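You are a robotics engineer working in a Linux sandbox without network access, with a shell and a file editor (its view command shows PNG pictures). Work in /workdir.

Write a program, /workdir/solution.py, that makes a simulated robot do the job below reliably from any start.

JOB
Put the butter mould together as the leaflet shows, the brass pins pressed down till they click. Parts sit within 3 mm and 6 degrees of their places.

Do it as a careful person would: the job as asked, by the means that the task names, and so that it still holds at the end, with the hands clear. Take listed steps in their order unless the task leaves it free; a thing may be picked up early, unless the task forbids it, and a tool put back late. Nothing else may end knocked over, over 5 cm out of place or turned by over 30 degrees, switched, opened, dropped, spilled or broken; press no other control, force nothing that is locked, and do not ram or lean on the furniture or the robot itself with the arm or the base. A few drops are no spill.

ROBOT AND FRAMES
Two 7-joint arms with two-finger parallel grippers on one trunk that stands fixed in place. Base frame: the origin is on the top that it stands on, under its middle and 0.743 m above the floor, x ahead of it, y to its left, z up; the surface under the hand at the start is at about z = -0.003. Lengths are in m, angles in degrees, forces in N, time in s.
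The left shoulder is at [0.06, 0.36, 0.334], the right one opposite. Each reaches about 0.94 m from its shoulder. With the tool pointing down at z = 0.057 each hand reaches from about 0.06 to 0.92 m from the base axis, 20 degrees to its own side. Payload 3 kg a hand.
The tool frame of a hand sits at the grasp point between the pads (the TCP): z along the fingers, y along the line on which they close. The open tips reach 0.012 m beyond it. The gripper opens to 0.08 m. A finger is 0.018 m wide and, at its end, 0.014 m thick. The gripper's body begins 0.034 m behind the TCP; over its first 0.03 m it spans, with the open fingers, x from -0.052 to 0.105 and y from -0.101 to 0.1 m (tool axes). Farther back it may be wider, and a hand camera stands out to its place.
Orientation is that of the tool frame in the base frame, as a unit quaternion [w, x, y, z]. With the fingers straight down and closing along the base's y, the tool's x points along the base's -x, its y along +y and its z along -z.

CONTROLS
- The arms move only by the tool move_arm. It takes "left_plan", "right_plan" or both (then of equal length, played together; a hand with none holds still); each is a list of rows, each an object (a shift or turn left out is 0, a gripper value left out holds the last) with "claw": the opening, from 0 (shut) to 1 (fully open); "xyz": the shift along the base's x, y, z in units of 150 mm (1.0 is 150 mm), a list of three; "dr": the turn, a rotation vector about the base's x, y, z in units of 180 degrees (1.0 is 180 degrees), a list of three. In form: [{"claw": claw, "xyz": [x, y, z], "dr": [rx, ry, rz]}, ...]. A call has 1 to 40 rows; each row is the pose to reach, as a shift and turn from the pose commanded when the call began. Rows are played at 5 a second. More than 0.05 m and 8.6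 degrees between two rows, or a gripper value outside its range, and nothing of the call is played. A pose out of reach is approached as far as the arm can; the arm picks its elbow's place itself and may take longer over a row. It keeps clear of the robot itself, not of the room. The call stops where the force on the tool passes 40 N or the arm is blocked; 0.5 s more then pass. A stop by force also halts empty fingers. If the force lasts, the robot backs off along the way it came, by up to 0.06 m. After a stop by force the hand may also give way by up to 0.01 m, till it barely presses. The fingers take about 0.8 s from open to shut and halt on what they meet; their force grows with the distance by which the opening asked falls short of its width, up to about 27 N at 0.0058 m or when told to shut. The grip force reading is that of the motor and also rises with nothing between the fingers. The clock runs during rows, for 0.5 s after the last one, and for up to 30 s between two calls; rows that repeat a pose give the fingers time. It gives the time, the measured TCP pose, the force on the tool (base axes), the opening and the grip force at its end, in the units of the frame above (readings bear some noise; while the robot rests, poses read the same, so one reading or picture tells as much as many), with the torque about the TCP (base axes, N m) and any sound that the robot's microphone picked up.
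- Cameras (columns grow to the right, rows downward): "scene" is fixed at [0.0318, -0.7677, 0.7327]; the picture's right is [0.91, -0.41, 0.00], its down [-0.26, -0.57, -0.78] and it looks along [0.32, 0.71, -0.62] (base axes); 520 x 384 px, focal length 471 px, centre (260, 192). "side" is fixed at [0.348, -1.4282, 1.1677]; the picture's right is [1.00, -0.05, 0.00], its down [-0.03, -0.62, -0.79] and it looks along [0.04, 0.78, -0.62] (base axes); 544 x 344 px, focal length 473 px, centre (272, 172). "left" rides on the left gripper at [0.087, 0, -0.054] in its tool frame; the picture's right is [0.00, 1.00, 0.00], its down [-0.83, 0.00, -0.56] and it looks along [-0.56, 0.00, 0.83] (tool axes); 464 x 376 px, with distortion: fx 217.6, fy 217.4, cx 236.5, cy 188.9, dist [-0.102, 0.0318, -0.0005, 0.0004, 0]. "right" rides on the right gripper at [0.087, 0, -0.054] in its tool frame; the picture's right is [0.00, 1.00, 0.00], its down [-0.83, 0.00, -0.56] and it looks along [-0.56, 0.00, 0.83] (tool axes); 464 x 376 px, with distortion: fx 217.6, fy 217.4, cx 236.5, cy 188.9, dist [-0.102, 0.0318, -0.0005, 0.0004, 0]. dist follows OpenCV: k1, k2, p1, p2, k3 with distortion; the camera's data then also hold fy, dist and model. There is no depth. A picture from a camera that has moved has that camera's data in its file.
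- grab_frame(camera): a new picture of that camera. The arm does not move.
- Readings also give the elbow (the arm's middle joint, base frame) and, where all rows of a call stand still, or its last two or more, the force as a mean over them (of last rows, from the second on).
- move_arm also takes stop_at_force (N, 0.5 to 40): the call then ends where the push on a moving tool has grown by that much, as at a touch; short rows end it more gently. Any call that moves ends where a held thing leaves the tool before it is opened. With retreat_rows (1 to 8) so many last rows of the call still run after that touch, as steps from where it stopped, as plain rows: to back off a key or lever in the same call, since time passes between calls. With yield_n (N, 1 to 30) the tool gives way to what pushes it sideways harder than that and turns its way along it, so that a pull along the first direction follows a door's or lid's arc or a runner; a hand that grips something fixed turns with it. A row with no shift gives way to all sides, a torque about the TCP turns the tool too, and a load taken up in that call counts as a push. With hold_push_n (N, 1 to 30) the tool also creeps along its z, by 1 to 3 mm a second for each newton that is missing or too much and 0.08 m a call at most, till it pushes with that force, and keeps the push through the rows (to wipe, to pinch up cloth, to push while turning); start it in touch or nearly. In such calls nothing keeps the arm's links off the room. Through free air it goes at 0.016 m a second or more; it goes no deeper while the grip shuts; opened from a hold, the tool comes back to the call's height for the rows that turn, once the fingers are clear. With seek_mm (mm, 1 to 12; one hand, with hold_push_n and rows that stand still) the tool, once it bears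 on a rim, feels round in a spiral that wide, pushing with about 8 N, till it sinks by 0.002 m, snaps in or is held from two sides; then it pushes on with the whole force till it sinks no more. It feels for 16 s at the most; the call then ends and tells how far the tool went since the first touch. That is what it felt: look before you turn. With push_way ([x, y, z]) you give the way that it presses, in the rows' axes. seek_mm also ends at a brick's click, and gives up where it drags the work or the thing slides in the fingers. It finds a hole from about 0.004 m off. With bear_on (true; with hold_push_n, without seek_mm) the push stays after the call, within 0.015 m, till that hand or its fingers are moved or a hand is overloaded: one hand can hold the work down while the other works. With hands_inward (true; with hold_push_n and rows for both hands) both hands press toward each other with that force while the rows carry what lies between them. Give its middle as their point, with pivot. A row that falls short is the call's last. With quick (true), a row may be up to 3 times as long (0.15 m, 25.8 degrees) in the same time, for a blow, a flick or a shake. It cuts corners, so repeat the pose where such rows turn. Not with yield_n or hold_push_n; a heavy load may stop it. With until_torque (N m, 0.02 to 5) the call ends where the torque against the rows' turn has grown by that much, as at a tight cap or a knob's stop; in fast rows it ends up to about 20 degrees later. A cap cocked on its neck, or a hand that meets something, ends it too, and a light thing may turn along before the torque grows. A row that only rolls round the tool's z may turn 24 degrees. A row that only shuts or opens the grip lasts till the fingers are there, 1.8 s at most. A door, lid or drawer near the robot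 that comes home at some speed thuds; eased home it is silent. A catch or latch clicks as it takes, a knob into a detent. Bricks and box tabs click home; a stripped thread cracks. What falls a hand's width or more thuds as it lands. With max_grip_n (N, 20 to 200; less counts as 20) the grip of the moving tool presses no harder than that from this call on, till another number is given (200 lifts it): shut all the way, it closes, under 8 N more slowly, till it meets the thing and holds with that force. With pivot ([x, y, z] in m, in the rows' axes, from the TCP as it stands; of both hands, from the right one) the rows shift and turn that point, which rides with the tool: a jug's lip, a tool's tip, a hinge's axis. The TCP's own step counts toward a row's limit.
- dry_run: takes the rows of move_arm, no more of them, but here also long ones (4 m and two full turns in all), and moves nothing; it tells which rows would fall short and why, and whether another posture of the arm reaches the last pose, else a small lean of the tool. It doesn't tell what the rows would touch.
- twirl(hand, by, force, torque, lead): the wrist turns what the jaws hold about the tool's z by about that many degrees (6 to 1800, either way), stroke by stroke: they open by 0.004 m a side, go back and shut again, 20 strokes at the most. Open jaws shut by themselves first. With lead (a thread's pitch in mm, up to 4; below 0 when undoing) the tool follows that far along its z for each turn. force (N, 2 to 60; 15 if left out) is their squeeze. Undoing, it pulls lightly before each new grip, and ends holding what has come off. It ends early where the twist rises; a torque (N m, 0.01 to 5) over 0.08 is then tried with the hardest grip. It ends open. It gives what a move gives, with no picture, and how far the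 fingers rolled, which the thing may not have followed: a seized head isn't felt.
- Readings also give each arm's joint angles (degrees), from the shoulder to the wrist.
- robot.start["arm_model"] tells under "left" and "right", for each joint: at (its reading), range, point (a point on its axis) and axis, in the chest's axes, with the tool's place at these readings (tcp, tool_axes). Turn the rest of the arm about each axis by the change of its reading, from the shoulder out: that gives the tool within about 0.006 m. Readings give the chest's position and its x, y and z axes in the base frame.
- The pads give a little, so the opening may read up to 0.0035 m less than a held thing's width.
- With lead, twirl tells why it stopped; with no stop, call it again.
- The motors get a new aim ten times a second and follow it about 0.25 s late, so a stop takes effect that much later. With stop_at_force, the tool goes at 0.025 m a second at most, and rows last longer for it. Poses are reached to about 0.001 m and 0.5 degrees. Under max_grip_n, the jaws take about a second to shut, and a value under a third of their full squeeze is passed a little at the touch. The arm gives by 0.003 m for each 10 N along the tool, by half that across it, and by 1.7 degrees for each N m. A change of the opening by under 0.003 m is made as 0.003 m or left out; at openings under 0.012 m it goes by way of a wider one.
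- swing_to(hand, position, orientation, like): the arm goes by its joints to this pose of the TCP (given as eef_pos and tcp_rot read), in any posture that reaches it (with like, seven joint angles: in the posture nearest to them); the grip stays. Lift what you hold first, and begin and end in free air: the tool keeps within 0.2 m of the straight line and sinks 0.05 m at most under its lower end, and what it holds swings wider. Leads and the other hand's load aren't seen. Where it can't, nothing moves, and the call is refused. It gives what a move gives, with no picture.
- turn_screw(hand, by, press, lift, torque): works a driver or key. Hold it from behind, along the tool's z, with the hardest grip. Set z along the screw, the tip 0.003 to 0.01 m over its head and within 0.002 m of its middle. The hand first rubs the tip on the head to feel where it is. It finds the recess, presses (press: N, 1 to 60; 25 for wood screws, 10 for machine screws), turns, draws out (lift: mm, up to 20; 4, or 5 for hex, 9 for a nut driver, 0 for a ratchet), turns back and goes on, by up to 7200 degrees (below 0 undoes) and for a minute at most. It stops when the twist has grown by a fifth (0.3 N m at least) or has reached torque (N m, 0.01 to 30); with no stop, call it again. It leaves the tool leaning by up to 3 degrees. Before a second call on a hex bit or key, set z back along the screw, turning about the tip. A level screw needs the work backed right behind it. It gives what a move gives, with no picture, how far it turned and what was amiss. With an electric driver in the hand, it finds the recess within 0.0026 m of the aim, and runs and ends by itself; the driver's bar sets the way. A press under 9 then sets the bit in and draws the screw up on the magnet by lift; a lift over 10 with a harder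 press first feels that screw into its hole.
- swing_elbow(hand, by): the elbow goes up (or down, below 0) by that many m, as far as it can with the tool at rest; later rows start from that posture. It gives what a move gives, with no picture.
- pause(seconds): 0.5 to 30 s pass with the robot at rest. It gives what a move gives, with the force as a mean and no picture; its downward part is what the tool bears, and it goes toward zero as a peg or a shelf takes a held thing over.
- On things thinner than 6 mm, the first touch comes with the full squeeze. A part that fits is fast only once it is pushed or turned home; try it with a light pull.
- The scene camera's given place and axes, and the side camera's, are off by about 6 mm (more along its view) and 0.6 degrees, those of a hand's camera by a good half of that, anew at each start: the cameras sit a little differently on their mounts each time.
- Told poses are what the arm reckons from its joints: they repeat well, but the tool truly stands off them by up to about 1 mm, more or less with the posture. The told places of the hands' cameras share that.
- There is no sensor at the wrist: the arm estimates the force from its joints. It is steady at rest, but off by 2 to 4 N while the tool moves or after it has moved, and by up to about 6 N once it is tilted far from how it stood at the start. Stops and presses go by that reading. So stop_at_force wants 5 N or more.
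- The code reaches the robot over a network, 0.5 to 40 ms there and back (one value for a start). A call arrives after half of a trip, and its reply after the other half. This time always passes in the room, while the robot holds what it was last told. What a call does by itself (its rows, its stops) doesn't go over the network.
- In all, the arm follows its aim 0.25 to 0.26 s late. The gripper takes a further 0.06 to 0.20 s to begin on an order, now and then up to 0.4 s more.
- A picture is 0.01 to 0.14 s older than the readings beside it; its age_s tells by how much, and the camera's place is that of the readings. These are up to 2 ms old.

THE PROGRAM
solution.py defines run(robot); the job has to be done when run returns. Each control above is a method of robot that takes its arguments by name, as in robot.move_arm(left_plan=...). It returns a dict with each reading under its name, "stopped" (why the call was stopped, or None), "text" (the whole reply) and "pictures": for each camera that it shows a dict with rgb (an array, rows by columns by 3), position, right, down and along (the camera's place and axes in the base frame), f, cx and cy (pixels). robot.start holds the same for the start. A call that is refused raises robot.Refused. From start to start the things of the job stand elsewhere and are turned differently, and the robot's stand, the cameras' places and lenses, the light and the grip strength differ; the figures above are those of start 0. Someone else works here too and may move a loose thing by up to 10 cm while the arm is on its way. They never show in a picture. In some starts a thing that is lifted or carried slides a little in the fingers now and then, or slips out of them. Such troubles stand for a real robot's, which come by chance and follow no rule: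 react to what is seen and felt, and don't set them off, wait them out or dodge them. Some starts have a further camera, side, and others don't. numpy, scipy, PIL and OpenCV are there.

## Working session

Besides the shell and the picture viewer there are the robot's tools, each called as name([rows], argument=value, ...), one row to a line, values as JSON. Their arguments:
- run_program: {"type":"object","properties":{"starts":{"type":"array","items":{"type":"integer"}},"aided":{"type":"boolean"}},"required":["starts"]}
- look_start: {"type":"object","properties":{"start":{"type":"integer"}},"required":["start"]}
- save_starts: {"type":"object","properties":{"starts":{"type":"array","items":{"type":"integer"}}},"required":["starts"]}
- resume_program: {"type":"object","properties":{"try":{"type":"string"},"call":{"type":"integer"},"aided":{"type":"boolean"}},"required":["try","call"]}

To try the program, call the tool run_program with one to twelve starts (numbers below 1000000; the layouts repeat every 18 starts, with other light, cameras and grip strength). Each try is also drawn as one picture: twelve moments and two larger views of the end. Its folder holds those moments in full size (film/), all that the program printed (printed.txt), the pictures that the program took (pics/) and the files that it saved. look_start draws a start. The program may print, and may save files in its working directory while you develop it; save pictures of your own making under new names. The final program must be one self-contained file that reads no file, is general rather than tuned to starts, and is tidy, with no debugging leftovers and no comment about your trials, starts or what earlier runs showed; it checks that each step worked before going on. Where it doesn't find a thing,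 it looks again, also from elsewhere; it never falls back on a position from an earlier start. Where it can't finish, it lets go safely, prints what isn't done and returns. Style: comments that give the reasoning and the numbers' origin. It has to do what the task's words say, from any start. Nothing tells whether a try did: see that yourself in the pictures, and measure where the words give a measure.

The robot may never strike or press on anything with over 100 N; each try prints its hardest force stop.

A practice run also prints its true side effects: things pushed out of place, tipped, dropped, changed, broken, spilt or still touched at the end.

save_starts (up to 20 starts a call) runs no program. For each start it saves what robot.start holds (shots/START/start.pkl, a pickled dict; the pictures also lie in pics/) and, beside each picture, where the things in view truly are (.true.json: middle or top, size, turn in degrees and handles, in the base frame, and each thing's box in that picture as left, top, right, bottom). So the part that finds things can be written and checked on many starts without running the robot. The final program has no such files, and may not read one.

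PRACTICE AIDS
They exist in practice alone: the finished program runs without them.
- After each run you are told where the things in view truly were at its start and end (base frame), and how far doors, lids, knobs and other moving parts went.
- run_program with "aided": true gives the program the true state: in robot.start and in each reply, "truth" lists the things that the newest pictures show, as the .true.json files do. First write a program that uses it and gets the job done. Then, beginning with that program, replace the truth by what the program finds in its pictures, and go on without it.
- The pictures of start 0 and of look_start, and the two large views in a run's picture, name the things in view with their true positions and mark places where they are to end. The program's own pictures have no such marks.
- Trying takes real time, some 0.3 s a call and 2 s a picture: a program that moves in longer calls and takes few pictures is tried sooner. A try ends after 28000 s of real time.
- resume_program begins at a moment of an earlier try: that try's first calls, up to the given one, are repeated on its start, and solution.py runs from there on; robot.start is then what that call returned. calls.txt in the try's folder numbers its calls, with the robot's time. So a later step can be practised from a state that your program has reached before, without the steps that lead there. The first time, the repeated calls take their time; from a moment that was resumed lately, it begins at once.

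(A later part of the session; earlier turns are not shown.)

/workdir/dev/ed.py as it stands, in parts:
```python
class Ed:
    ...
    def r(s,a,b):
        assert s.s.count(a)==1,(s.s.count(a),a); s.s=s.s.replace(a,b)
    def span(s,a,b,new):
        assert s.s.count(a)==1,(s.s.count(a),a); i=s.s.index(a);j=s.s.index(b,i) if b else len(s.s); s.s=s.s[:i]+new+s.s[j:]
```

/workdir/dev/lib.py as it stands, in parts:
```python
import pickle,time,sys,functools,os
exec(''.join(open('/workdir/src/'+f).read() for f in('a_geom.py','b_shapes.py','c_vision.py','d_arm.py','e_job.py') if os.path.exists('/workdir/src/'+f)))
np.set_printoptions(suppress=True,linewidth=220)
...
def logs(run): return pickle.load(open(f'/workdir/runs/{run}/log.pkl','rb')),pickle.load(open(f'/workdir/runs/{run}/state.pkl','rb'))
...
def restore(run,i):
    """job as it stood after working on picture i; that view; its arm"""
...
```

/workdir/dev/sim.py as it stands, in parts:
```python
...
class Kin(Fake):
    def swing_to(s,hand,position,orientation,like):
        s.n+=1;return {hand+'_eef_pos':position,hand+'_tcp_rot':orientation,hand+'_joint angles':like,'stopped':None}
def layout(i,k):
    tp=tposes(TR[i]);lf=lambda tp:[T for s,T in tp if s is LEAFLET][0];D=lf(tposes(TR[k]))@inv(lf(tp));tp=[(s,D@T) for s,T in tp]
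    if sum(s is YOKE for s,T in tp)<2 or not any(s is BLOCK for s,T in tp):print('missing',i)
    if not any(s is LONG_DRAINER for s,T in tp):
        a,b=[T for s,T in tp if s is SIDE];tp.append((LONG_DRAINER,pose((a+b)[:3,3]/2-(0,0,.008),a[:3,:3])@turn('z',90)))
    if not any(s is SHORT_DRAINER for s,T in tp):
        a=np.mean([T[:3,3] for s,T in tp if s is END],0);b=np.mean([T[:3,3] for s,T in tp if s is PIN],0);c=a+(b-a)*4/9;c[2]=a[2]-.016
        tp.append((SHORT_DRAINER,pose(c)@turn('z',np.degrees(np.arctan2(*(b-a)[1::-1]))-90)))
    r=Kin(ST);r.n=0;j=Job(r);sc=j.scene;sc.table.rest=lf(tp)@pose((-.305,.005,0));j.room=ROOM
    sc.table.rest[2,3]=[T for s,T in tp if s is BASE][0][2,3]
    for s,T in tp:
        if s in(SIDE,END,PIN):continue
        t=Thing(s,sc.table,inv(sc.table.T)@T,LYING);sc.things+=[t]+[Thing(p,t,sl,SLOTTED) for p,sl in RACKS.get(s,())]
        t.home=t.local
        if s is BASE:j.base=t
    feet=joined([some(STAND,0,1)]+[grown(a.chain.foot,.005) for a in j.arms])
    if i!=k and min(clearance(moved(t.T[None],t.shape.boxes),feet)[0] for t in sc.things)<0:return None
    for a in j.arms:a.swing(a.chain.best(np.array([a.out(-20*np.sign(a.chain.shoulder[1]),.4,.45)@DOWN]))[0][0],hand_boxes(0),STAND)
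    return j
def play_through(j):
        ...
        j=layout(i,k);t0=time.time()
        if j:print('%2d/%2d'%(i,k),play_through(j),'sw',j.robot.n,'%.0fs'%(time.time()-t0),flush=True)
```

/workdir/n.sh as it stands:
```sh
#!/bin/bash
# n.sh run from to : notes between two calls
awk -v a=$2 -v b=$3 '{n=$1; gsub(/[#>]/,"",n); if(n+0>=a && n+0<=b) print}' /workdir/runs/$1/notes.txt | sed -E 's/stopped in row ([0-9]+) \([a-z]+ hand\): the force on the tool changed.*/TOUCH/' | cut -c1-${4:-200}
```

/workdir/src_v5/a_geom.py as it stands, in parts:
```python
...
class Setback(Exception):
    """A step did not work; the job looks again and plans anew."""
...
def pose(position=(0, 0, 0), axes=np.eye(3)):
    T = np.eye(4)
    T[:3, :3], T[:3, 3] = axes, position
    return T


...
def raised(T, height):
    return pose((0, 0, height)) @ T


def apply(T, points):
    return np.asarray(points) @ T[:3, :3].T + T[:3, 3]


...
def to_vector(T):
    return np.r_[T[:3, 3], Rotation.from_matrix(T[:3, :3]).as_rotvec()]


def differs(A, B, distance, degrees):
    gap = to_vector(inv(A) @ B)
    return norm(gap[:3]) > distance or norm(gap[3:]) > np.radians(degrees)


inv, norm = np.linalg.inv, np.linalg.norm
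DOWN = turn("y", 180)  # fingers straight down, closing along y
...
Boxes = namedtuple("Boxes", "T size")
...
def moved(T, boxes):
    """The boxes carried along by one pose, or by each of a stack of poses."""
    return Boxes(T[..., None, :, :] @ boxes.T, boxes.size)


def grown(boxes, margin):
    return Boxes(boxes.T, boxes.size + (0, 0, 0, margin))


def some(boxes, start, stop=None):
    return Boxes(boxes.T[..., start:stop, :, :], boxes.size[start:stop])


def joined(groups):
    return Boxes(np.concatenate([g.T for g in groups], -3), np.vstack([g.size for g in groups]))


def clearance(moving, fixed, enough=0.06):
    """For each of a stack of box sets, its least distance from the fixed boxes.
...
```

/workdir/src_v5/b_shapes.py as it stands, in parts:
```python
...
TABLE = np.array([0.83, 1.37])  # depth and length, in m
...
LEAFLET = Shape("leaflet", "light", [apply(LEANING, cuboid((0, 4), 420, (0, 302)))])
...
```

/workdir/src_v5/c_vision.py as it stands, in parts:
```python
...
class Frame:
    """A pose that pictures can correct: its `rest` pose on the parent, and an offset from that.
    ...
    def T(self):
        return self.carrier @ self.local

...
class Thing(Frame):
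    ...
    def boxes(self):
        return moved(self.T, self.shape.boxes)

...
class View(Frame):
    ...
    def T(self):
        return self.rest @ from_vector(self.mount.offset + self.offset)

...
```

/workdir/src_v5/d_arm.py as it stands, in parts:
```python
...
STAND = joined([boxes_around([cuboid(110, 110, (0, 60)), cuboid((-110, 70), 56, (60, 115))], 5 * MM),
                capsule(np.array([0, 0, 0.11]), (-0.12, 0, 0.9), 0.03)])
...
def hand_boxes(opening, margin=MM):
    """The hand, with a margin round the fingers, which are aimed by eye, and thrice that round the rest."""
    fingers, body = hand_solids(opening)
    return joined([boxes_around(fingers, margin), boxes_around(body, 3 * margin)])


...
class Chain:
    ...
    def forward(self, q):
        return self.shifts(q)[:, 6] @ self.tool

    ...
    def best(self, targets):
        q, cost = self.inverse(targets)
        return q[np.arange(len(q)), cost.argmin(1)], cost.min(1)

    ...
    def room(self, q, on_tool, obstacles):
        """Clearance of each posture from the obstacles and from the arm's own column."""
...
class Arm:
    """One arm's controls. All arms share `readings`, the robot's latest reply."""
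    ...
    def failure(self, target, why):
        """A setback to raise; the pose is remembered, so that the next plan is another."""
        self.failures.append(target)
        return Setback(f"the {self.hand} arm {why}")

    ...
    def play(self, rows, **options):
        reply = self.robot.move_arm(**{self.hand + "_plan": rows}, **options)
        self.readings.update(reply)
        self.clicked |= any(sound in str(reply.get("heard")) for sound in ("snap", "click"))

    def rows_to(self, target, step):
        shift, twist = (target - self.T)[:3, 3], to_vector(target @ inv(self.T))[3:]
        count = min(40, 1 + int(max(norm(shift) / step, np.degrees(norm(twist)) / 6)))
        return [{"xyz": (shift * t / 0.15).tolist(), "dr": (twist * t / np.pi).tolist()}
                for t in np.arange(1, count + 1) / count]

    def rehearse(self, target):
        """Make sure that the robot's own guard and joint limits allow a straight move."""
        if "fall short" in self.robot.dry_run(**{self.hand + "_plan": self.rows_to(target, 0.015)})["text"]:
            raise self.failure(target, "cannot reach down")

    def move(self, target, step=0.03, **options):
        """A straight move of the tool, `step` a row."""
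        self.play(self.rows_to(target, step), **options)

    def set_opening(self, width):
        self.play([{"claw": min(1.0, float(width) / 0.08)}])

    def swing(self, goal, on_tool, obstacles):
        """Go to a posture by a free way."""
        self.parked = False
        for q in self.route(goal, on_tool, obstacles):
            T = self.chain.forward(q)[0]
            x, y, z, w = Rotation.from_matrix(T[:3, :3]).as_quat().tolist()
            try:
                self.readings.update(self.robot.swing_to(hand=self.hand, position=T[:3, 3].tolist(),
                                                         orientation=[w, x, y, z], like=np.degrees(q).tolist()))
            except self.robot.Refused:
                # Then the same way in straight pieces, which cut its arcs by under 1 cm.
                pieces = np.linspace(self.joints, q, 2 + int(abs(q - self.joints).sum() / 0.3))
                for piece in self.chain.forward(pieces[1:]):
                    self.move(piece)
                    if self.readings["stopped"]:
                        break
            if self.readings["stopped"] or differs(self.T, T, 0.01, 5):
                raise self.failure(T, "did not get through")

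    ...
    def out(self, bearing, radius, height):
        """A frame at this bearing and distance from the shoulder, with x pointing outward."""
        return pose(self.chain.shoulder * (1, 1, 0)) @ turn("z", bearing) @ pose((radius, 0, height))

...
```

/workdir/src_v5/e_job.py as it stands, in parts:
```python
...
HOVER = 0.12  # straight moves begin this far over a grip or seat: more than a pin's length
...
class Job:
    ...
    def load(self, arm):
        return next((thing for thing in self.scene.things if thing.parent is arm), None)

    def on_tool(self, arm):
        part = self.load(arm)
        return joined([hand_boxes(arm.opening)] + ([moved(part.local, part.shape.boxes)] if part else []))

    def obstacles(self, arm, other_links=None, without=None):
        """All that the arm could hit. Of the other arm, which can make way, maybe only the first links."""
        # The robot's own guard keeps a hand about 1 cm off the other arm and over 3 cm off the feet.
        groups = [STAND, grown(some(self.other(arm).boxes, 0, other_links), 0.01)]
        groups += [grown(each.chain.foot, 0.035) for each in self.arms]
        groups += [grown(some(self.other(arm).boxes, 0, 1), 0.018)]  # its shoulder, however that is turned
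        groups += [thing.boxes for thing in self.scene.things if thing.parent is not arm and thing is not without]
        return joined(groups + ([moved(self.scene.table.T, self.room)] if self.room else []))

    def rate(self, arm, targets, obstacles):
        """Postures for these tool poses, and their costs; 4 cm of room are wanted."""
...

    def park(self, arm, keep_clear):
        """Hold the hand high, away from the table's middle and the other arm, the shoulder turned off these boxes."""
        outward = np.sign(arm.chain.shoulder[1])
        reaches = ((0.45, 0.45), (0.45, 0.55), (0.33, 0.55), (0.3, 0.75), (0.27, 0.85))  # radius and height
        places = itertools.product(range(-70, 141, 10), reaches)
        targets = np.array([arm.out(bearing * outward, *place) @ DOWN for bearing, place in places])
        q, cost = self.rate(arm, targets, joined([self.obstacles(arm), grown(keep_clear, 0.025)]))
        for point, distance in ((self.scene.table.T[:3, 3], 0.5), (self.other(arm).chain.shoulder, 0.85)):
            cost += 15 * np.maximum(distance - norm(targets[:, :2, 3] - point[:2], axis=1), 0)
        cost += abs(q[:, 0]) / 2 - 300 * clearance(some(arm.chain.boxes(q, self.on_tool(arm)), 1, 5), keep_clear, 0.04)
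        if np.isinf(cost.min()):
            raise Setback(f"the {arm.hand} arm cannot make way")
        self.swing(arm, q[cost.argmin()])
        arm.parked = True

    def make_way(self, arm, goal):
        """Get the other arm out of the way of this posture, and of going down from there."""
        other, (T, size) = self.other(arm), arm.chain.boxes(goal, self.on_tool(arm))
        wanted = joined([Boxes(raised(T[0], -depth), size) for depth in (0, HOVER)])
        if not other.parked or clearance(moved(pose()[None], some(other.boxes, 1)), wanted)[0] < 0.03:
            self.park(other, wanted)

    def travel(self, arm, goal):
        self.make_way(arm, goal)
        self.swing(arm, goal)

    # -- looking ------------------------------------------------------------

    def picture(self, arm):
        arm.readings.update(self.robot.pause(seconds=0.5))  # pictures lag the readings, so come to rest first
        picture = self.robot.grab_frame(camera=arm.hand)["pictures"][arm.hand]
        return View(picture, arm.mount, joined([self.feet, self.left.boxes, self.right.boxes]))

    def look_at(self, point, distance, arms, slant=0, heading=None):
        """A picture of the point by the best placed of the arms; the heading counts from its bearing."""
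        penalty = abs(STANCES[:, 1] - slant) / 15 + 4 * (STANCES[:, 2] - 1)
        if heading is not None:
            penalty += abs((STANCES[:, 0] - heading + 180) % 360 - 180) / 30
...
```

```bash
cd /workdir && ./n.sh 021_start16 378 494 130 | grep -v -E "dry_|move . " | cut -c1-150 | head -70; ./n.sh 021_start16 484 494 110 | grep move
```

```text
378> DROP <brass off[0 0 0 0 0 0] err[27.3 -3 142 -0.2 5]>
378> SETBACK dev drop
  #379 swin l 603.70 [278.4 566.1 208.6] [-51 -29 11 165 0 52 -31] [-0.3 -0.8 -0.6] 0.00  head pan, tilt: [29.3, 64.1] 
  #382 swin l 608.60 [331.6 554.9 208.7] [-39 -27 0 167 16 38 95] [-1.6 -0.1 0.6] 0.00  head pan, tilt: [29.3, 64.1] 
384> stays <brass off[0 -0 -0 -0 0 0] err[-14.8 56.6 1.2 0.2 5]> 0.00
384> locate <brass off[0 0 0 0 0 0] err[0.7 1.2 0.8 0.5 86]> 0.67 [0.25 0.26 0.51 0.67]
384> plan left <brass off[0 0 0 0 0 0] err[0.7 1.2 0.8 0.5 86]> 1.78 Carry 0.02 -1.00 0.00 seat [-0.078 0 0.008] [0 0 1]
  #385 swin l 623.80 [119.4 669.1 130.6] [-62 -14 -20 170 -20 26 -56] [-0.2 1 0.3] 0.00  head pan, tilt: [29.3, 64.1] 
388> track <brass off[0.2 -1.3 -0.1 0 -0 -0.9] err[0.7 0.7 0.7 -0.3 86]> 0.79 69
388> aim <brass off[0.2 -1.3 -0.1 0 -0 -0.9] err[0.7 0.7 0.7 -0.3 86]> 0.79 69
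392> track <brass off[0.1 -1.7 -0.1 0 -0 -0.8] err[0.7 0.3 0.6 -0.2 86]> 0.89 78
392> aim <brass off[0.1 -1.7 -0.1 0 -0 -0.8] err[0.7 0.3 0.6 -0.2 86]> 0.89 78
  #399 swin l 638.90 [391.9 665.7 256.5] [-37 -10 -4 141 -10 51 -40] [-1.7 -0.4 -1.1] 18.60  head pan, tilt: [29.3, 64.1] 
  #400 swin l 641.20 [582.8 351.3 407.6] [-15 -5 16 112 0 76 -22] [-1.8 -0.1 -0.4] 18.60  head pan, tilt: [29.3, 64.1] 
  #401 swin l 644.30 [205.5 144.7 229] [49 22 16 127 -11 122 -0] [-0.5 -1.5 -1.2] 18.60  head pan, tilt: [29.3, 64.1] 
403> held 1 <brass off[-0.1 0.1 -1.3 -0.2 4.3 0] err[-1.7 2.9 -1 5.9 0]> 0.74 0.66 -0.38
403> track <base off[3.6 -8.2 -0.1 -0 -0 0.1] err[0.6 -0.4 1.4 -0.4 0]> 0.78 120
407> held 1 <brass off[-0 0 -0.1 -0.1 6 0] err[-2 3.9 -0.8 5.3 0]> 0.71 0.60 0.94
407> track <base off[3.2 -7.8 -0.3 -0 0 0.3] err[0.2 -0 1.3 -0.2 0]> 0.86 201
407> held 1 <brass off[0 0 -0.1 -0 0.3 0] err[-2.1 4.2 -0.9 5.3 0]> 0.70 0.71 0.04
407> across 1 <brass off[-0 0 0 -0 0 0] err[-2 4 -0.8 5.3 0]> <base off[3.2 -7.8 -0.3 -0 0 0.3] err[0.2 0 1.3 -0.2 0]> [0 0 0 0 0 
411> short 84.34 1 <brass off[-0 0 0 -0 0 0] err[-2.1 4.6 -0.6 5.6 6]>
414> held 1 <brass off[-0 0 -0.3 0.4 -1.1 -0] err[-1.8 3.8 -1.3 5.7 6]> 0.56 0.49 -0.51
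414> slid <brass off[0.4 0 0.1 0.4 0.1 -0] err[-1.9 4.4 -0.7 5.7 6]> 0.56
414> track <base off[3 -7.7 -0.4 -0.1 0 0.2] err[0 0.1 1.1 -0.3 0]> 0.81 231
414> held 1 <brass off[-0.1 -0 0.2 0.2 -1.3 0] err[-1.7 3.7 -1.3 5.7 6]> 0.55 0.53 -0.03
414> slid <brass off[-2.4 0.2 -5.3 -0 19.5 -0] err[-7 21.9 -2.6 5.7 6]> 0.62
414> across 1 <brass off[0 0.1 -0 0.1 -0 -0] err[-2 4.6 -1.4 5.7 6]> <base off[3 -7.7 -0.4 -0.1 0 0.1] err[-0 0.1 1.1 -0.4 0]> [0 
418> short 83.65 2 <brass off[0 0.1 -0 0.1 -0 -0] err[-1.6 3.5 -1.3 5.6 6]>
421> held 1 <brass off[0 0 1 0.2 -1.9 -0] err[-0.8 2.2 -0 5.6 6]> 0.53 0.51 0.60
421> slid <brass off[-4.3 0.2 -4.5 0.2 -4.4 -0] err[-1.3 4.4 -5.5 5.6 6]> 0.56
421> track <base off[3.1 -7.5 -0.2 -0 -0 0.2] err[0.1 0.3 1.4 -0.3 0]> 0.82 238
421> held 1 <brass off[0 -0 -0.1 0.1 1.1 0] err[-1.5 4.6 -0.3 5.6 6]> 0.56 0.53 0.03
421> slid <brass off[-2.7 0.2 -3.3 0.1 -2.8 -0.1] err[-1.2 4.2 -3.7 5.6 6]> 0.56
421> across 1 <brass off[0 -0 0 0.1 -0 -0] err[-1.2 3.7 -0.3 5.6 6]> <base off[3.1 -7.5 -0.2 -0 -0 0.2] err[0.1 0.3 1.4 -0.3 0]> [
425> short 84.21 3 <brass off[0 -0 0 0.1 -0 -0] err[-1.1 4.5 -0.6 5.7 6]>
428> held 1 <brass off[0.1 -0 0 0.1 -1.1 0] err[-0.5 3.8 -0.7 5.7 6]> 0.56 0.54 -0.28
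428> slid <brass off[-3.3 0.2 -4.6 0.2 -1.1 -0] err[-1.2 7.1 -5.4 5.6 6]> 0.65
428> track <base off[3.2 -7.6 -0.1 -0 -0 0.1] err[0.2 0.2 1.4 -0.4 0]> 0.86 226
428> held 1 <brass off[0 -0 -0.1 -0.1 1.7 0] err[-1.2 6 -1 5.6 6]> 0.55 0.56 0.03
428> across 1 <brass off[0 -0 0 0 -0 0] err[-0.7 4.7 -0.9 5.6 6]> <base off[3.2 -7.6 -0.1 -0 -0 0.1] err[0.2 0.2 1.4 -0.4 0]> [0 0
432> short 83.92 4 <brass off[0 -0 0 0 -0 0] err[-1.2 3.7 -0.8 5.8 6]>
435> held 1 <brass off[0.1 0 0.2 0.1 0.1 -0] err[-1.2 3.9 -0.6 5.7 6]> 0.58 0.57 0.08
435> track <base off[3.2 -7.8 0 -0 -0 0.1] err[0.2 0 1.5 -0.4 0]> 0.83 242
435> held 1 <brass off[0.1 -0 0.1 0.1 -0 0] err[-1.2 3.8 -0.6 5.7 6]> 0.56 0.57 0.09
435> across 1 <brass off[0 -0 0.1 0.1 -0 0] err[-1.2 3.8 -0.7 5.7 6]> <base off[3.2 -7.8 0 -0 -0 0.1] err[0.2 0 1.5 -0.4 0]> [0 0 
439> short 84.10 5 <brass off[0 -0 0.1 0.1 -0 0] err[-1 4.2 -0.6 5.1 6]>
442> held 1 <brass off[-0.1 -0.2 -0.1 -0.1 1.2 0.1] err[-1.5 5.1 -0.8 5.3 6]> 0.58 0.57 0.16
442> track <base off[3.2 -7.7 -0.1 -0 -0 0.2] err[0.2 0.1 1.4 -0.3 0]> 0.84 222
442> held 1 <brass off[-0 -0.1 -0 -0.1 0.1 0] err[-1.3 4.1 -0.6 5.3 6]> 0.59 0.58 0.07
442> across 1 <brass off[0 -0.1 0.1 -0 -0 0] err[-1.2 4 -0.5 5.3 6]> <base off[3.2 -7.7 -0.1 -0 -0 0.2] err[0.2 0.1 1.4 -0.3 0]> [
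446> short 83.82 6 <brass off[0 -0.1 0.1 -0 -0 0] err[-1 4.3 -0.9 5.7 6]>
449> held 1 <brass off[0.1 0.1 0.1 0.1 -1.3 -0] err[-0.4 3.5 -0.2 5.7 6]> 0.53 0.52 -0.14
449> slid <brass off[-4 0.4 -6.1 0.1 2.1 -0.1] err[-2.2 10.1 -6.2 5.6 6]> 0.57
449> track <base off[3.1 -7.7 -0.1 -0 -0 0.1] err[0.1 0.1 1.5 -0.4 0]> 0.83 240
449> held 1 <brass off[0 0.1 0.2 0 -1.1 -0] err[-0.4 3.7 -0.2 5.7 6]> 0.52 0.50 0.00
449> slid <brass off[-4.1 0.3 -5.3 0 -2.8 -0.1] err[-1 6.3 -5.8 5.6 6]> 0.58
449> across 1 <brass off[0 0.1 0 0 -0 -0] err[-0.7 4.5 -0.4 5.7 6]> <base off[3.1 -7.7 -0.1 0 -0 0.1] err[0.1 0.1 1.5 -0.4 0]> [0 
453> short 84.26 7 <brass off[0 0.1 0 0 -0 -0] err[-1.4 4 -0.5 5.6 6]>
456> held 1 <brass off[0 -0.1 0.3 -0.1 1.2 0] err[-2 5.1 -0.7 5.7 6]> 0.58 0.56 0.55
456> track <base off[3.1 -7.7 0 -0 -0 0.1] err[0.1 0.1 1.5 -0.4 0]> 0.81 247
456> held 1 <brass off[0 -0 -0.1 -0 1.2 0] err[-2 5.1 -0.6 5.7 6]> 0.60 0.54 0.03
456> slid <brass off[0 -0 -0.1 -0 1.2 0] err[-2 5.1 -0.6 5.7 6]> 0.57
456> across 1 <brass off[0 -0 0 -0 -0 0] err[-1.7 4.2 -0.6 5.7 6]> <base off[3.1 -7.7 0 -0 -0 0.1] err[0.1 0.1 1.5 -0.4 0]> [0 0 0
460> short 84.79 8 <brass off[0 -0 0 -0 -0 0] err[-1.4 4.5 0.1 5.7 6]>
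461> SETBACK the left arm did not get the brass pin into its place
461> plan left <brass off[0 -0 0 -0 -0 0] err[-1.5 4.2 -0.2 5.7 6]> 2.08 Carry 0.02 -0.10 -0.10 seat [0.078 0 0.008] [0 0 1]
  #462 swin l 716.20 [242.8 302.2 229] [40 1 -58 155 30 106 11] [-1.8 -4.2 0.7] 18.60  head pan, tilt: [29.3, 64.1] 
464> held 1 <brass off[0.2 0.3 -1.8 0.1 -1.9 -0.1] err[-3.2 -1.3 -1.9 5.6 6]> 0.60 0.57 -1.60
464> track <base off[3.6 -5.5 -0.2 0 -0 0.5] err[0.7 2.3 1.3 0 0]> 0.81 183
485> REFUSED swing_to it found no way there; nothing moved
  #486 move r 755.00 [502.2 39.2 362.1] [40 7 2 105 0 68 -35] [0.1 0.2 1] 33.30  head pan, tilt: [29.3, 64.1] 
  #487 move r 756.00 [478.9 83.6 349.1] [42 10 5 103 -1 66 -38] [0.4 0.1 -0.4] 33.30  head pan, tilt: [29.3, 6
  #488 move r 757.00 [450.4 126.6 333.6] [44 13 8 101 -2 66 -42] [-0.3 -0.1 -1] 33.30  head pan, tilt: [29.3, 
  #489 move r 757.90 [417.5 168.7 318.9] [46 16 10 99 -2 64 -45] [0.7 0.1 1] 33.30  head pan, tilt: [29.3, 64.
  #490 move r 759.00 [378.4 207.3 301.8] [49 19 13 98 -4 63 -47] [-0.8 0.3 0.1] 33.30  head pan, tilt: [29.3, 
  #491 move r 760.00 [336.3 242.5 283.7] [52 23 16 95 -6 63 -50] [0.8 -0.5 0.5] 33.30  head pan, tilt: [29.3, 
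  #492 move r 761.70 [292 274.2 267.1] [55 26 18 93 -8 62 -53] [-0.4 -1.4 1.1] 33.30  head pan, tilt: [29.3, 6
  #493 move r 762.80 [252.3 295.9 251.8] [57 29 20 92 -11 61 -55] [0.8 -0.9 0.9] 33.30  right hand out of reac
```

```bash
cd /workdir && ls runs/021_start16 runs/021_start16/film; cd dev; (python sim.py 0 > s0.txt 2>&1 & python sim.py 1 > s1.txt 2>&1; wait; cat s0.txt s1.txt)
```

```text
runs/021_start16:
calls.txt
film
film.png
log.pkl
notes.txt
pics
printed.txt
solution.py
state.pkl

runs/021_start16/film:
00_0s.png
01_35s.png
02_58s.png
03_96s.png
04_125s.png
05_191s.png
06_242s.png
07_349s.png
08_437s.png
09_601s.png
10_704s.png
11_811s.png
 0/ 0  bl:l0  si:l1 r1  pi:r1 l1  yo:l0 r2  pi:l0 l1  pr:l0  sw 32 32s
 2/ 2  bl:l3  si:r0 r0  pi:r0 r0  yo:l0 r0  pi:r0 l0  pr:l0  sw 28 31s
 4/ 4  bl:r0  si:l0 l2  pi:l0 l2  yo:r0 l0  pi:l0 l1  pr:r0  sw 28 28s
 6/ 6  bl:l2  si:l0 l0  pi:r5!Tmake way r8!Tmake way!Pmake way>l3  yo:l0 r4!Pmake way  pi:r2!Tmake way r2!Tmake way  pr:l0  sw 30 30s
 8/ 8  bl:l0  si:l0 l0  pi:[sh r1 en 40/24]r1 l3  yo:l0 r7  pi:r0 l2  pr:l0  sw 34 37s
10/10  bl:r0  si:r0 l7>r1  pi:l4 l7>r0  yo:r0 r1  pi:l1 l2  pr:r0  sw 48 41s
12/12  bl:r1  si:r0 r1  pi:[sh r6 en 40/24]r0 r4  yo:r0 r1  pi:r0 r1  pr:l0  sw 29 33s
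14/14  bl:l1  si:l0 l2  pi:l2 l7  yo:l3 r3  pi:l1 r1!Tmake way  pr:r2  sw 36 21s
16/16  bl:r1  si:r2 l8>r2  pi:l5 l10>r0  yo:r0 l3  pi:l0 l1  pr:r0  sw 46 39s
 1/ 1  bl:r2  si:l0 l0  pi:[sh r0 en 40/-24]r1 r8>l0  yo:r0 l3  pi:r0 l2  pr:l0  sw 50 41s
 3/ 3  bl:r0  si:r2 l7  pi:l1 l5>r0  yo:r0 r2  pi:l1 l2  pr:r0  sw 40 29s
23/23  bl:r0  si:l2 l2  pi:l1 l5>r0  yo:r0 r1  pi:l0 l2  pr:r0  sw 34 28s
25/25  bl:l0  si:l0 r8>l0  pi:[ba l1 gr 40/12]l3 r12>r4  yo:r3 r4  pi:r2 r5  pr:l1  sw 47 39s
 9/ 9  bl:l2  si:l0 l0  pi:l0 l1  yo:l2 r4  pi:l0 l0  pr:l0  sw 37 29s
11/11  bl:l3  si:l0 l1  pi:[ba l0 gr 40/-24]l2 l4  yo:r1 r4  pi:l0 l1  pr:r2  sw 34 27s
13/13  bl:r0  si:r0 l2  pi:l1 l4  yo:r0 r2  pi:l1 l2  pr:r0  sw 31 29s
15/15  bl:l1  si:l0 l0  pi:r0 l0  yo:r1 r5  pi:r0 l0  pr:r0  sw 31 28s
17/17  bl:r0  si:l2 l8>r0  pi:[ba r0 gr 40/-24]l2 l7>r0  yo:r0 l1  pi:l0 l2  pr:r0  sw 43 40s
```

```bash
cd /workdir/dev && cat > s2.py <<'E'
from sim import *
j=layout(6,6)
park=Job.park
def p(self,arm,keep):
    try:park(self,arm,keep)
    except Setback as e:
        outward = np.sign(arm.chain.shoulder[1])
        reaches = ((0.45, 0.45), (0.45, 0.55), (0.33, 0.55), (0.3, 0.75), (0.27, 0.85))
        places = list(itertools.product(range(-70, 141, 10), reaches))
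        targets = np.array([arm.out(bearing * outward, *place) @ DOWN for bearing, place in places])
        q,c=arm.chain.best(targets);q=np.nan_to_num(q)
        print(arm.hand,apply(inv(j.scene.table.T),arm.chain.shoulder).round(2),to_vector(j.scene.table.T).round(2),keep.T[-1,:3,3].round(2))
        print(c.reshape(-1,5)[0])
        print((arm.chain.room(q,self.on_tool(arm),self.obstacles(arm)).reshape(-1,5).T*1e3).round().astype(int))
        print((arm.chain.room(q,self.on_tool(arm),keep).reshape(-1,5).T*1e3).round().astype(int));sys.exit()
Job.park=p
play_through(j)
E
python s2.py; cd ..; grep -c REFUSED runs/0[12]*/notes.txt | grep -v ":0"
```

```text
left [-0.14  0.66  0.34] [ 0.34 -0.25 -0.01  0.    0.    0.23] [0.16 0.18 0.17]
[0.00005052 0.00005355 0.00003496 0.00003902        inf]
[[  -3  -12  -20  -26  -30  -33  -33  -31  -27  -79 -138 -208 -270 -306 -303 -299 -318 -327 -325 -312 -313 -293]
 [   9   -1   -9  -16  -22  -26  -28  -28  -26  -79 -138 -208 -270 -306 -303 -299 -318 -327 -325 -312 -313 -293]
 [-104 -108 -109 -106  -99  -87  -72  -53  -32  -64 -103 -154 -198 -233 -258 -271 -277 -270 -272 -274 -267 -249]
 [ -58  -54  -48  -40  -38  -39  -37  -33  -28  -61  -94 -140 -180 -211 -232 -244 -248 -255 -253 -246 -241 -225]
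 [ -33  -33  -33  -33  -33  -33  -33  -33  -33  -33  -33  -33  -33  -33  -33  -33  -33  -33  -33  -33  -33  -33]]
[[-93 -68 -21  41  55  55  55  55  55  55  55  55  55  55  55  55  55  55  55  55  55  55]
 [-72 -66   0  55  55  55  55  55  55  55  55  55  55  55  55  55  55  55  55  55  55  55]
 [  1   4  12  48  55  55  55  55  55  55  55  55  55  55  55  55  55  55  55  55  55  55]
 [ 55  55  55  55  55  55  55  55  55  55  55  55  55  55  55  55  55  55  55  55  55  55]
 [ 55  55  55  55  55  55  55  55  55  55  55  55  55  55  55  55  55  55  55  55  55  55]]
runs/011_start3/notes.txt:8
runs/011_start6/notes.txt:9
runs/013_start16/notes.txt:20
runs/013_start25/notes.txt:12
runs/014_start0/notes.txt:1
runs/015_start14/notes.txt:7
runs/017_start13/notes.txt:1
runs/017_start14/notes.txt:2
runs/018_start11/notes.txt:1
runs/019_start1/notes.txt:2
runs/019_start13/notes.txt:1
runs/019_start25/notes.txt:1
runs/020_start6/notes.txt:1
runs/020_start8/notes.txt:1
runs/020_start9/notes.txt:1
runs/021_start16/notes.txt:7
runs/021_start17/notes.txt:4
```

```bash
cd /workdir/dev && cat > s3.py <<'E'
from lib import *
import glob,re
seen=set()
for run in sorted(glob.glob('/workdir/runs/0[12]*'))[::-1]:
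    run=run.split('/')[-1];s=int(run.split('start')[1])%18
    if s in seen:continue
    try:L,S=logs(run)
    except:continue
    seen.add(s);j,v,a=restore(run,max(S));B=inv(j.scene.table.T)
    print(run,apply(B,j.left.chain.shoulder)[:2].round(3),apply(B,j.right.chain.shoulder)[:2].round(3),'base',j.base.home[:2,3].round(2),'elbow0',apply(B,L[0][2]['left_elbow']).round(3), 'leaflet',(to_vector([t for t in j.scene.things if t.shape is LEAFLET][0].local)*U).round()[[0,1,5]]);logs.cache_clear()
E
python s3.py; cd ..; python -c "
import cv2,glob,numpy as np
f=sorted(glob.glob('runs/013_start6/film/*.png'));im=[cv2.imread(f[i]) for i in(0,4,7,11)];print(im[0].shape)
cv2.imwrite('dev/a.png',np.vstack([np.hstack(im[:2]),np.hstack(im[2:])]))"
```

```text
021_start17 [-0.308  0.095] [-0.214 -0.619] base [-0.07  0.02] elbow0 [-0.417  0.015  0.638] leaflet [307. -13.   1.]
021_start16 [-0.24   0.132] [-0.221 -0.588] base [-0.08  0.01] elbow0 [-0.239  0.087  0.661] leaflet [301.  88.   4.]
021_start12 [0.034 0.531] [-0.353 -0.076] base [0.02 0.07] elbow0 [0.052 0.501 0.665] leaflet [284.  43.  -1.]
020_start9 [-0.27  0.58] [-0.27 -0.14] base [-0.13  0.04] elbow0 [-0.097  0.472  0.59 ] leaflet [318.  13.  -0.]
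020_start8 [0.077 0.549] [-0.316 -0.055] base [-0.02 -0.09] elbow0 [0.111 0.467 0.656] leaflet [313.  46.   0.]
020_start6 [-0.153  0.629] [-0.309 -0.074] base [-0.11  0.01] elbow0 [-0.07  0.56  0.65] leaflet [294. -32.   0.]
020_start2 [-0.224  0.459] [-0.318 -0.255] base [0.04 0.01] elbow0 [-0.109  0.422  0.645] leaflet [282.  70.  -3.]
019_start25 [0.1   0.586] [-0.323  0.003] base [-0.06 -0.06] elbow0 [0.252 0.404 0.565] leaflet [312.   4.   1.]
019_start13 [-0.344  0.185] [-0.219 -0.524] base [-0.11  0.03] elbow0 [-0.374  0.156  0.665] leaflet [305.  15.   1.]
019_start1 [0.034 0.55 ] [-0.331 -0.071] base [-0.05 -0.01] elbow0 [0.087 0.474 0.648] leaflet [293. -40.   1.]
019_start0 [-0.234  0.459] [-0.328 -0.255] base [-0.12 -0.03] elbow0 [-0.176  0.435  0.658] leaflet [306.  42.   0.]
018_start4 [-0.341  0.125] [-0.26  -0.591] base [-0.03  0.01] elbow0 [-0.535  0.146  0.603] leaflet [276. -14.   2.]
018_start11 [-0.2    0.631] [-0.281 -0.085] base [-0.03 -0.02] elbow0 [-0.11   0.534  0.641] leaflet [302.  91.   3.]
018_start10 [-0.245  0.133] [-0.195 -0.585] base [-0.1  -0.01] elbow0 [-0.355  0.075  0.637] leaflet [305.  69.   1.]
017_start3 [-0.363  0.075] [-0.219 -0.631] base [-0.12 -0.03] elbow0 [-0.407  0.026  0.662] leaflet [283.   4.   5.]
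017_start15 [-0.347  0.565] [-0.234 -0.146] base [0.08 0.02] elbow0 [-0.223  0.488  0.63 ] leaflet [309.   1.   0.]
017_start14 [-0.263  0.632] [-0.338 -0.084] base [-0.14 -0.05] elbow0 [-0.051  0.562  0.572] leaflet [289.   1.   4.]
015_start23 [-0.353  0.065] [-0.209 -0.641] base [-0.03  0.01] elbow0 [-0.448 -0.002  0.647] leaflet [258. -39.  -1.]
(400, 640, 3)
```

View /workdir/dev/a.png

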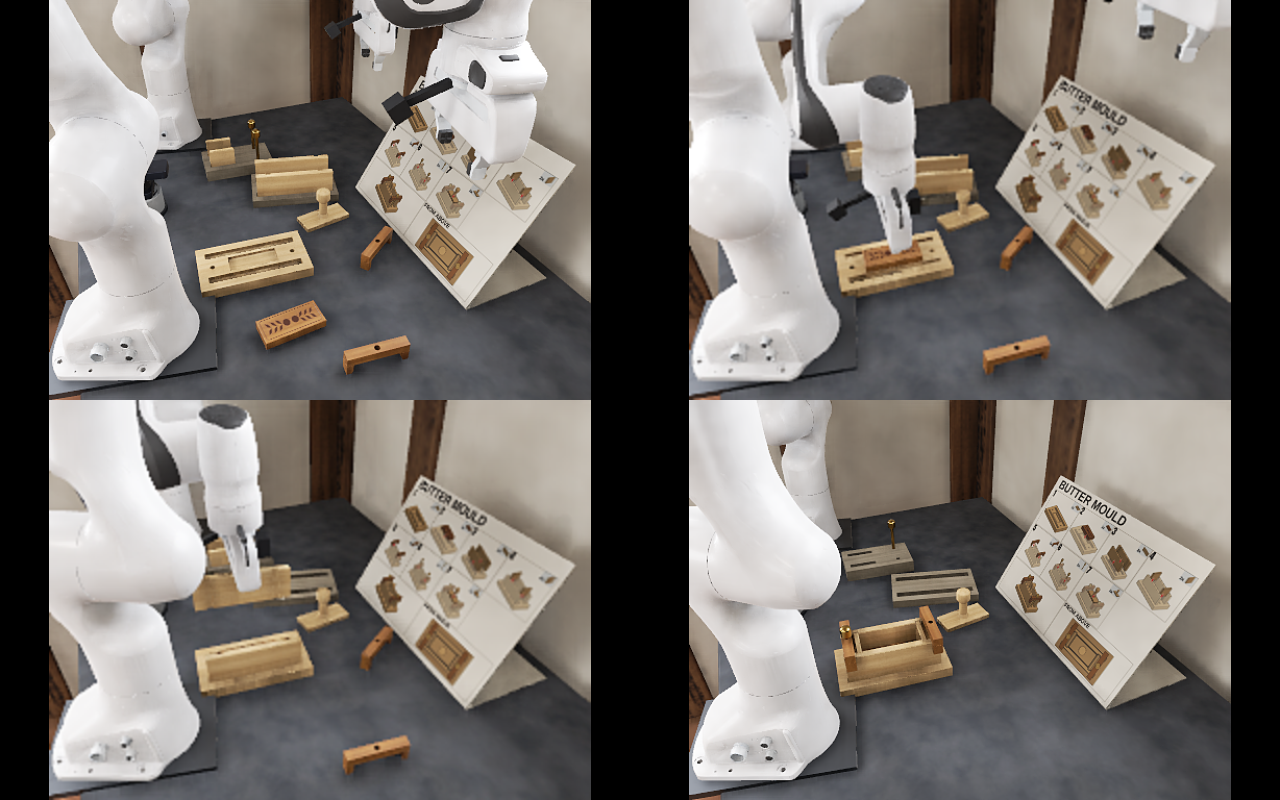

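```bash
cd /workdir/dev && cat > s3.py <<'E'
from lib import *
import glob,re
from collections import Counter
def pairs(A,B):
    d=np.array([[clearance(moved(pose()[None],some(A,a,a+1)),some(B,b,b+1),.2)[0] for b in range(len(B.size))] for a in range(len(A.size))])
    k=d.argmin();return '%d/%d:%d'%(*divmod(int(k),d.shape[1]),d.flat[k]*1e3)
TB={}
for run in sorted(glob.glob('/workdir/runs/0[12]*'))[::-1]:
    run=run.split('/')[-1];s=int(run.split('start')[1])%18
    if run<'015':continue
    L,S=logs(run);logs.cache_clear()
    if 'arm_model' not in L[0][2] or not S:continue
    t=S[max(S)]['table'];f=Frame(None,t[0],0);f.offset=t[1];TB.setdefault(s,f.T)
    rd=dict(L[0][2]);arms={h:Arm(None,h,rd) for h in('left','right')}
    for i,(n,k,o) in enumerate(L):
        if n=='swing_to':
            h=k['hand'];a=arms[h];b=arms['left' if h=='right' else 'right'];B=b.boxes;q=np.linspace(a.joints,np.radians(k['like']),30)
            X=a.chain.boxes(q,hand_boxes(a.opening,0));d=clearance(X,B,.1);own=a.chain.room(q,hand_boxes(a.opening,0),STAND)
            if 'refused' in o or d.min()<.024:
                nxt=list(itertools.takewhile(lambda l:l[0]=='move_arm',L[i+1:]));bad=any('would meet' in l[2]['text'] for l in nxt)
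                print(run,i,h[0],'REF' if 'refused' in o else 'ok ',(d[[0,d.argmin(),-1]]*1e3).round().astype(int),pairs(Boxes(X.T[d.argmin()],X.size),B),'own',round(own.min()*1e3),'JAM'*bad)
        rd.update(o)
pickle.dump(TB,open('tables.pkl','wb'))
E
python s3.py
```

```text
021_start17 114 l REF [62 23 23] 1/7:23 own 55 
021_start17 119 l REF [38 23 37] 1/7:23 own 55 
021_start17 129 r REF [25 -9 -9] 7/1:-8 own 55 
021_start17 377 r REF [100  16  16] 7/1:15 own 55 
021_start17 412 r ok  [ 19  19 100] 19/1:19 own 55 
021_start16 75 l ok  [47 -3  8] 1/16:-3 own 55 
021_start16 76 r ok  [ 8  8 18] 16/1:7 own 55 
021_start16 77 r ok  [18 16 45] 7/1:15 own 55 
021_start16 485 r REF [100   4   4] 17/1:3 own 55 JAM
021_start16 494 l ok  [16 16 17] 1/17:15 own 55 
021_start16 495 r REF [16  4  4] 17/1:3 own 55 JAM
021_start16 502 l ok  [16 14 16] 4/7:13 own 55 
021_start16 503 r REF [14 -6 -6] 7/4:-5 own 55 JAM
021_start16 514 l REF [  4 -42 -40] 1/16:-41 own 55 JAM
021_start16 520 l REF [ 11 -42 -42] 1/16:-41 own 55 JAM
021_start16 529 l REF [ 11 -42 -42] 1/16:-41 own 55 JAM
021_start16 538 l REF [ 11 -42 -42] 1/16:-41 own 55 JAM
021_start16 550 r ok  [ 11  11 100] 8/4:10 own 55 
020_start9 67 l ok  [22 22 50] 7/4:22 own 53 
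020_start9 920 l REF [79 11 11] 7/4:10 own 55 
020_start9 947 r ok  [17 17 27] 1/8:17 own 55 
020_start8 200 r REF [100 100 100] 0/0:200 own 55 
020_start6 953 l REF [52  0  0] 8/4:0 own 55 JAM
020_start6 964 r ok  [10 10 28] 1/17:9 own 55 
019_start25 438 l REF [100  93  93] 8/9:92 own 55 
019_start13 288 r ok  [100  18  18] 7/4:18 own 55 
019_start13 303 r ok  [ 21  21 100] 8/4:20 own 55 
019_start13 368 r REF [100  14  14] 7/4:13 own 55 
019_start13 388 r ok  [21 21 49] 8/4:21 own 55 
019_start1 235 r REF [49 13 26] 1/7:13 own 55 
019_start1 243 l ok  [ 21  21 100] 7/1:20 own 55 
019_start1 244 l REF [100   9   9] 16/1:8 own 55 JAM
019_start1 265 l ok  [ 11  11 100] 16/1:10 own 55 
018_start16 75 l ok  [45 -5  7] 1/16:-4 own 55 
018_start16 76 r ok  [ 6  6 19] 16/1:6 own 55 
018_start16 77 r ok  [19 15 45] 7/1:15 own 55 
018_start11 132 l REF [100  25  25] 7/1:24 own 55 
017_start3 388 r ok  [100  19  19] 17/1:18 own 55 
017_start3 407 r ok  [ 24  24 100] 8/1:23 own 55 
017_start14 78 l ok  [ 23  23 100] 16/1:22 own 55 
017_start14 125 l REF [100   4   4] 7/4:4 own 55 
017_start14 153 l ok  [ 16  16 100] 7/4:16 own 55 
017_start14 374 l ok  [100  24  24] 7/4:23 own 55 
017_start14 388 l REF [25 -4 -4] 17/1:-4 own 55 JAM
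017_start14 393 r ok  [ 9  9 22] 1/17:8 own 55 
017_start14 394 l ok  [20 20 58] 7/4:20 own 55 
017_start14 395 l ok  [61 21 21] 8/4:20 own 55 
017_start13 332 r REF [100 100 100] 0/0:200 own 53 
017_start10 304 r ok  [100  21  21] 8/4:21 own 55 
017_start10 396 r ok  [100  17  17] 8/4:16 own 55 
015_start9 48 l ok  [62 16 16] 7/1:15 own 50 
015_start9 62 l ok  [14 14 62] 7/1:14 own 50 
015_start14 76 l ok  [  8   8 100] 16/1:8 own 55 
015_start14 132 l REF [100  11  11] 16/1:10 own 55 JAM
015_start14 146 l ok  [  8   8 100] 7/4:7 own 55 
015_start14 174 l ok  [100  23  23] 16/1:22 own 55 
015_start14 189 l ok  [ 23  23 100] 16/1:22 own 55 
015_start14 218 l ok  [43 21 21] 7/4:20 own 52 
015_start14 221 l ok  [ 20  20 100] 7/4:19 own 49 
015_start14 254 l ok  [39 21 21] 7/4:20 own 53 
015_start14 257 l ok  [ 21  21 100] 7/4:20 own 50 
015_start14 404 l REF [ 46 -17 -17] 16/1:-17 own 55 JAM
015_start14 410 r ok  [ 8  8 14] 1/16:8 own 55 
015_start14 411 r REF [7 4 4] 1/16:3 own 55 
015_start14 413 r REF [ 6  6 14] 1/16:6 own 55 
015_start14 415 r REF [6 4 4] 1/16:3 own 55 
015_start14 417 r REF [6 3 3] 4/8:2 own 55 
015_start14 419 r REF [6 4 4] 1/16:3 own 55 
015_start14 421 r ok  [ 6  6 25] 1/16:5 own 55 
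015_start14 422 l ok  [ 7  7 38] 16/1:6 own 55 
015_start14 449 l ok  [41 18 18] 17/1:18 own 55 
015_start14 500 l ok  [100  21  21] 7/4:20 own 53 
015_start14 503 l ok  [ 19  19 100] 7/4:18 own 49 
```

```bash
cd /workdir/dev && cat ed.py && cat > s4.py <<'E'
from ed import Ed
with Ed('d_arm.py') as e:
    e.span('    def rows_to(self, target, step):','    def set_opening(', '''    def rows_to(self, target, step):
        shift, twist = (target - self.T)[:3, 3], to_vector(target @ inv(self.T))[3:]
        count = min(40, 1 + int(max(norm(shift) / step, np.degrees(norm(twist)) / 6)))
        return [{"xyz": (shift * t / 0.15).tolist(), "dr": (twist * t / np.pi).tolist()}
                for t in np.arange(1, count + 1) / count]

    def rehearse(self, *way):
        """Make sure that the robot's own guard and joint limits allow straight moves through these poses."""
        rows = self.rows_to(way[0], 0.015) if len(way) == 1 else [self.rows_to(T, 1)[-1] for T in way]
        if "fall short" in self.robot.dry_run(**{self.hand + "_plan": rows})["text"]:
            raise self.failure(way[-1], "cannot reach its goal")

    def move(self, target, step=0.03, **options):
        """A straight move of the tool, `step` a row."""
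        self.play(self.rows_to(target, step), **options)

''')
    e.span('                pieces = np.linspace(self.joints, q, 2','            if self.readings["stopped"] or differs', '''                count = min(40, 2 + int(abs(q - self.joints).sum() / 0.3))
                pieces = self.chain.forward(np.linspace(self.joints, q, count)[1:])
                self.rehearse(*pieces)
                for piece in pieces:
                    self.move(piece)
                    if self.readings["stopped"] or differs(self.T, piece, 0.01, 5):
                        break
''')
    e.r('''raise self.failure(T, "did not get through")''','''raise self.failure(T, "did not get through")''')
with Ed('e_job.py') as e:
    e.span('    def park(self, arm, keep_clear):','    def travel(', '''    def park(self, arm, keep_clear):
        """Hold the hand away from the table's middle and the other arm, the shoulder turned off these boxes.

        An empty hand goes high. A load stays low and over the table, where a fall would do no harm.
        """
        other, outward, loaded = self.other(arm), np.sign(arm.chain.shoulder[1]), bool(self.load(arm))
        places = np.array(list(itertools.product(range(-70, 161, 10), (0.3, 0.38, 0.46, 0.54, 0.62),
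                                                 (0.24, 0.3) if loaded else (0.45, 0.55, 0.65, 0.75))))
        targets = np.array([arm.out(*place * (outward, 1, 1)) @ DOWN for place in places])
        q, cost = self.rate(arm, targets, joined([self.obstacles(arm), grown(keep_clear, 0.025)]))
        on_table = apply(inv(self.scene.table.T), targets[:, :3, 3])[:, :2]
        cost += 15 * np.maximum(0.5 - norm(on_table, axis=1), 0)
        cost += 15 * np.maximum(0.85 - norm(targets[:, :2, 3] - other.chain.shoulder[:2], axis=1), 0)
        cost += 100 * loaded * np.maximum(abs(on_table) - TABLE / 2 + 0.17, 0).sum(1)
        cost += abs(q[:, 0]) / 2 + 8 * np.maximum(places[:, 1] - 0.46, 0)
        shoulders = some(arm.chain.boxes(q, self.on_tool(arm)), 1, 5)
        cost -= 300 * clearance(shoulders, joined([keep_clear, other.boxes]), 0.04)
        if np.isinf(cost.min()):
            raise Setback(f"the {arm.hand} arm cannot make way")
        self.swing(arm, q[cost.argmin()])
        arm.parked = True

    def make_way(self, arm, goal):
        """Get the other arm out of the way of this posture, and of going down from there."""
        other, (T, size) = self.other(arm), arm.chain.boxes(goal, self.on_tool(arm))
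        wanted = joined([Boxes(raised(T[0], -depth), size) for depth in (0, HOVER)])

        def gap():
            return clearance(moved(pose()[None], some(other.boxes, 1)), wanted)[0]

        if not other.parked or gap() < 0.03:
            with suppress(Setback):
                self.park(other, wanted)
        if gap() < 0.008:
            raise arm.failure(arm.chain.forward(goal)[0], "has the other one in its way")

''')
    e.r('''grown(some(self.other(arm).boxes, 0, 1), 0.018)''','''grown(some(self.other(arm).boxes, 0, 1), 0.025)''')
s=open('sim.py').read()
s=s.replace("s.n+=1;return","s.n+=1;a=getattr(s.j,hand);d=clearance(a.chain.boxes(np.linspace(a.joints,np.radians(like),20),hand_boxes(a.opening,0)),s.j.other(a).boxes).min();s.near+=[round(d*1e3)]*bool(d<.024);return")
s=s.replace("r.n=0;j=Job(r);","r.n=0;r.near=[];j=r.j=Job(r);").replace("sc.table.rest=lf(tp)@pose((-.305,.005,0))","sc.table.rest=pickle.load(open('tables.pkl','rb'))[k%18]").replace("j.robot.n,","j.robot.n,j.robot.near,")
open('sim.py','w').write(s)
E
PYTHONPATH=. python s4.py; (python sim.py 0 > s0.txt 2>&1 & python sim.py 1 > s1.txt 2>&1; wait; cat s0.txt s1.txt)
```

```text
class Ed:
    def __init__(s,f): s.f='/workdir/src/'+f; s.s=open(s.f).read()
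    def __enter__(s): return s
    def __exit__(s,e,*a):
        if e is None: open(s.f,'w').write(s.s)
    def r(s,a,b):
        assert s.s.count(a)==1,(s.s.count(a),a); s.s=s.s.replace(a,b)
    def span(s,a,b,new):
        assert s.s.count(a)==1,(s.s.count(a),a); i=s.s.index(a);j=s.s.index(b,i) if b else len(s.s); s.s=s.s[:i]+new+s.s[j:]
 0/ 0  bl:l0  si:l1 r1  pi:r1 l1  yo:l0 r2  pi:l0 l1  pr:l0  sw 32 [] 32s
 2/ 2  bl:l3  si:r0 r0  pi:r0 r0  yo:l0 r0  pi:r0 l0  pr:l0  sw 33 [] 33s
 4/ 4  bl:r0  si:l0 l2  pi:l0 l2  yo:r0 l0  pi:l0 l1  pr:r0  sw 28 [] 31s
 6/ 6  bl:l2  si:l0 l0  pi:l5 r10>l4  yo:l0 r4  pi:l1 r2  pr:l0  sw 48 [] 34s
 8/ 8  bl:l0  si:l0 l0  pi:[sh r1 en 40/24]r1 l6  yo:l0 r7  pi:r0 l2  pr:l0  sw 34 [] 38s
10/10  bl:r1  si:r0 l7>r1  pi:l4 l8>r1  yo:r0 r1  pi:l1 l2  pr:r0  sw 48 [] 41s
12/12  bl:r1  si:r0 r1  pi:[sh r6 en 40/24]r0 r4  yo:r0 r1  pi:r0 r1  pr:l0  sw 30 [] 35s
14/14  bl:l2  si:l0 l2  pi:l1 r7>l2  yo:l3 r3  pi:l0 r2  pr:r2  sw 46 [] 28s
16/16  bl:r1  si:r3 l9>r3  pi:l5 l10>r1  yo:r0 l3  pi:l0 l1  pr:r0  sw 54 [] 44s
 1/ 1  bl:r2  si:l0 l0  pi:[sh r1 en 40/24]r1 r7>l0  yo:r0 l3  pi:r0 l2  pr:l0  sw 48 [9, 9] 40s
 3/ 3  bl:r0  si:r2 l7  pi:l1 l6>r1  yo:r0 r2  pi:l1 l2  pr:r0  sw 40 [] 30s
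23/23  bl:r0  si:l2 l2  pi:l1 l5>r0  yo:r0 r1  pi:l0 l2  pr:r0  sw 34 [] 31s
25/25  bl:l1  si:l0 r10>l0  pi:[ba l0 gr 40/24]r2 r6  yo:r1 r3  pi:r1 r4  pr:l1  sw 42 [] 38s
 9/ 9  bl:l2  si:l0 l1  pi:l0 l1  yo:l2 r4  pi:l0 l0  pr:l0  sw 34 [] 28s
11/11  bl:l3  si:l0 l1  pi:[ba l0 gr 40/-24]r2 l3  yo:r1 r4  pi:r1 l1  pr:r2  sw 39 [] 27s
13/13  bl:r0  si:r0 l2  pi:l1 l4  yo:r0 r2  pi:l1 l2  pr:r0  sw 31 [] 31s
15/15  bl:l2  si:l0 l0  pi:r0 l0  yo:r1 r5  pi:r0 l0  pr:r0  sw 31 [] 30s
17/17  bl:r0  si:l2 l8>r0  pi:[ba r0 gr 40/-12]l2 l7>r1  yo:r0 r1  pi:l1 l2  pr:r0  sw 42 [] 46s
```

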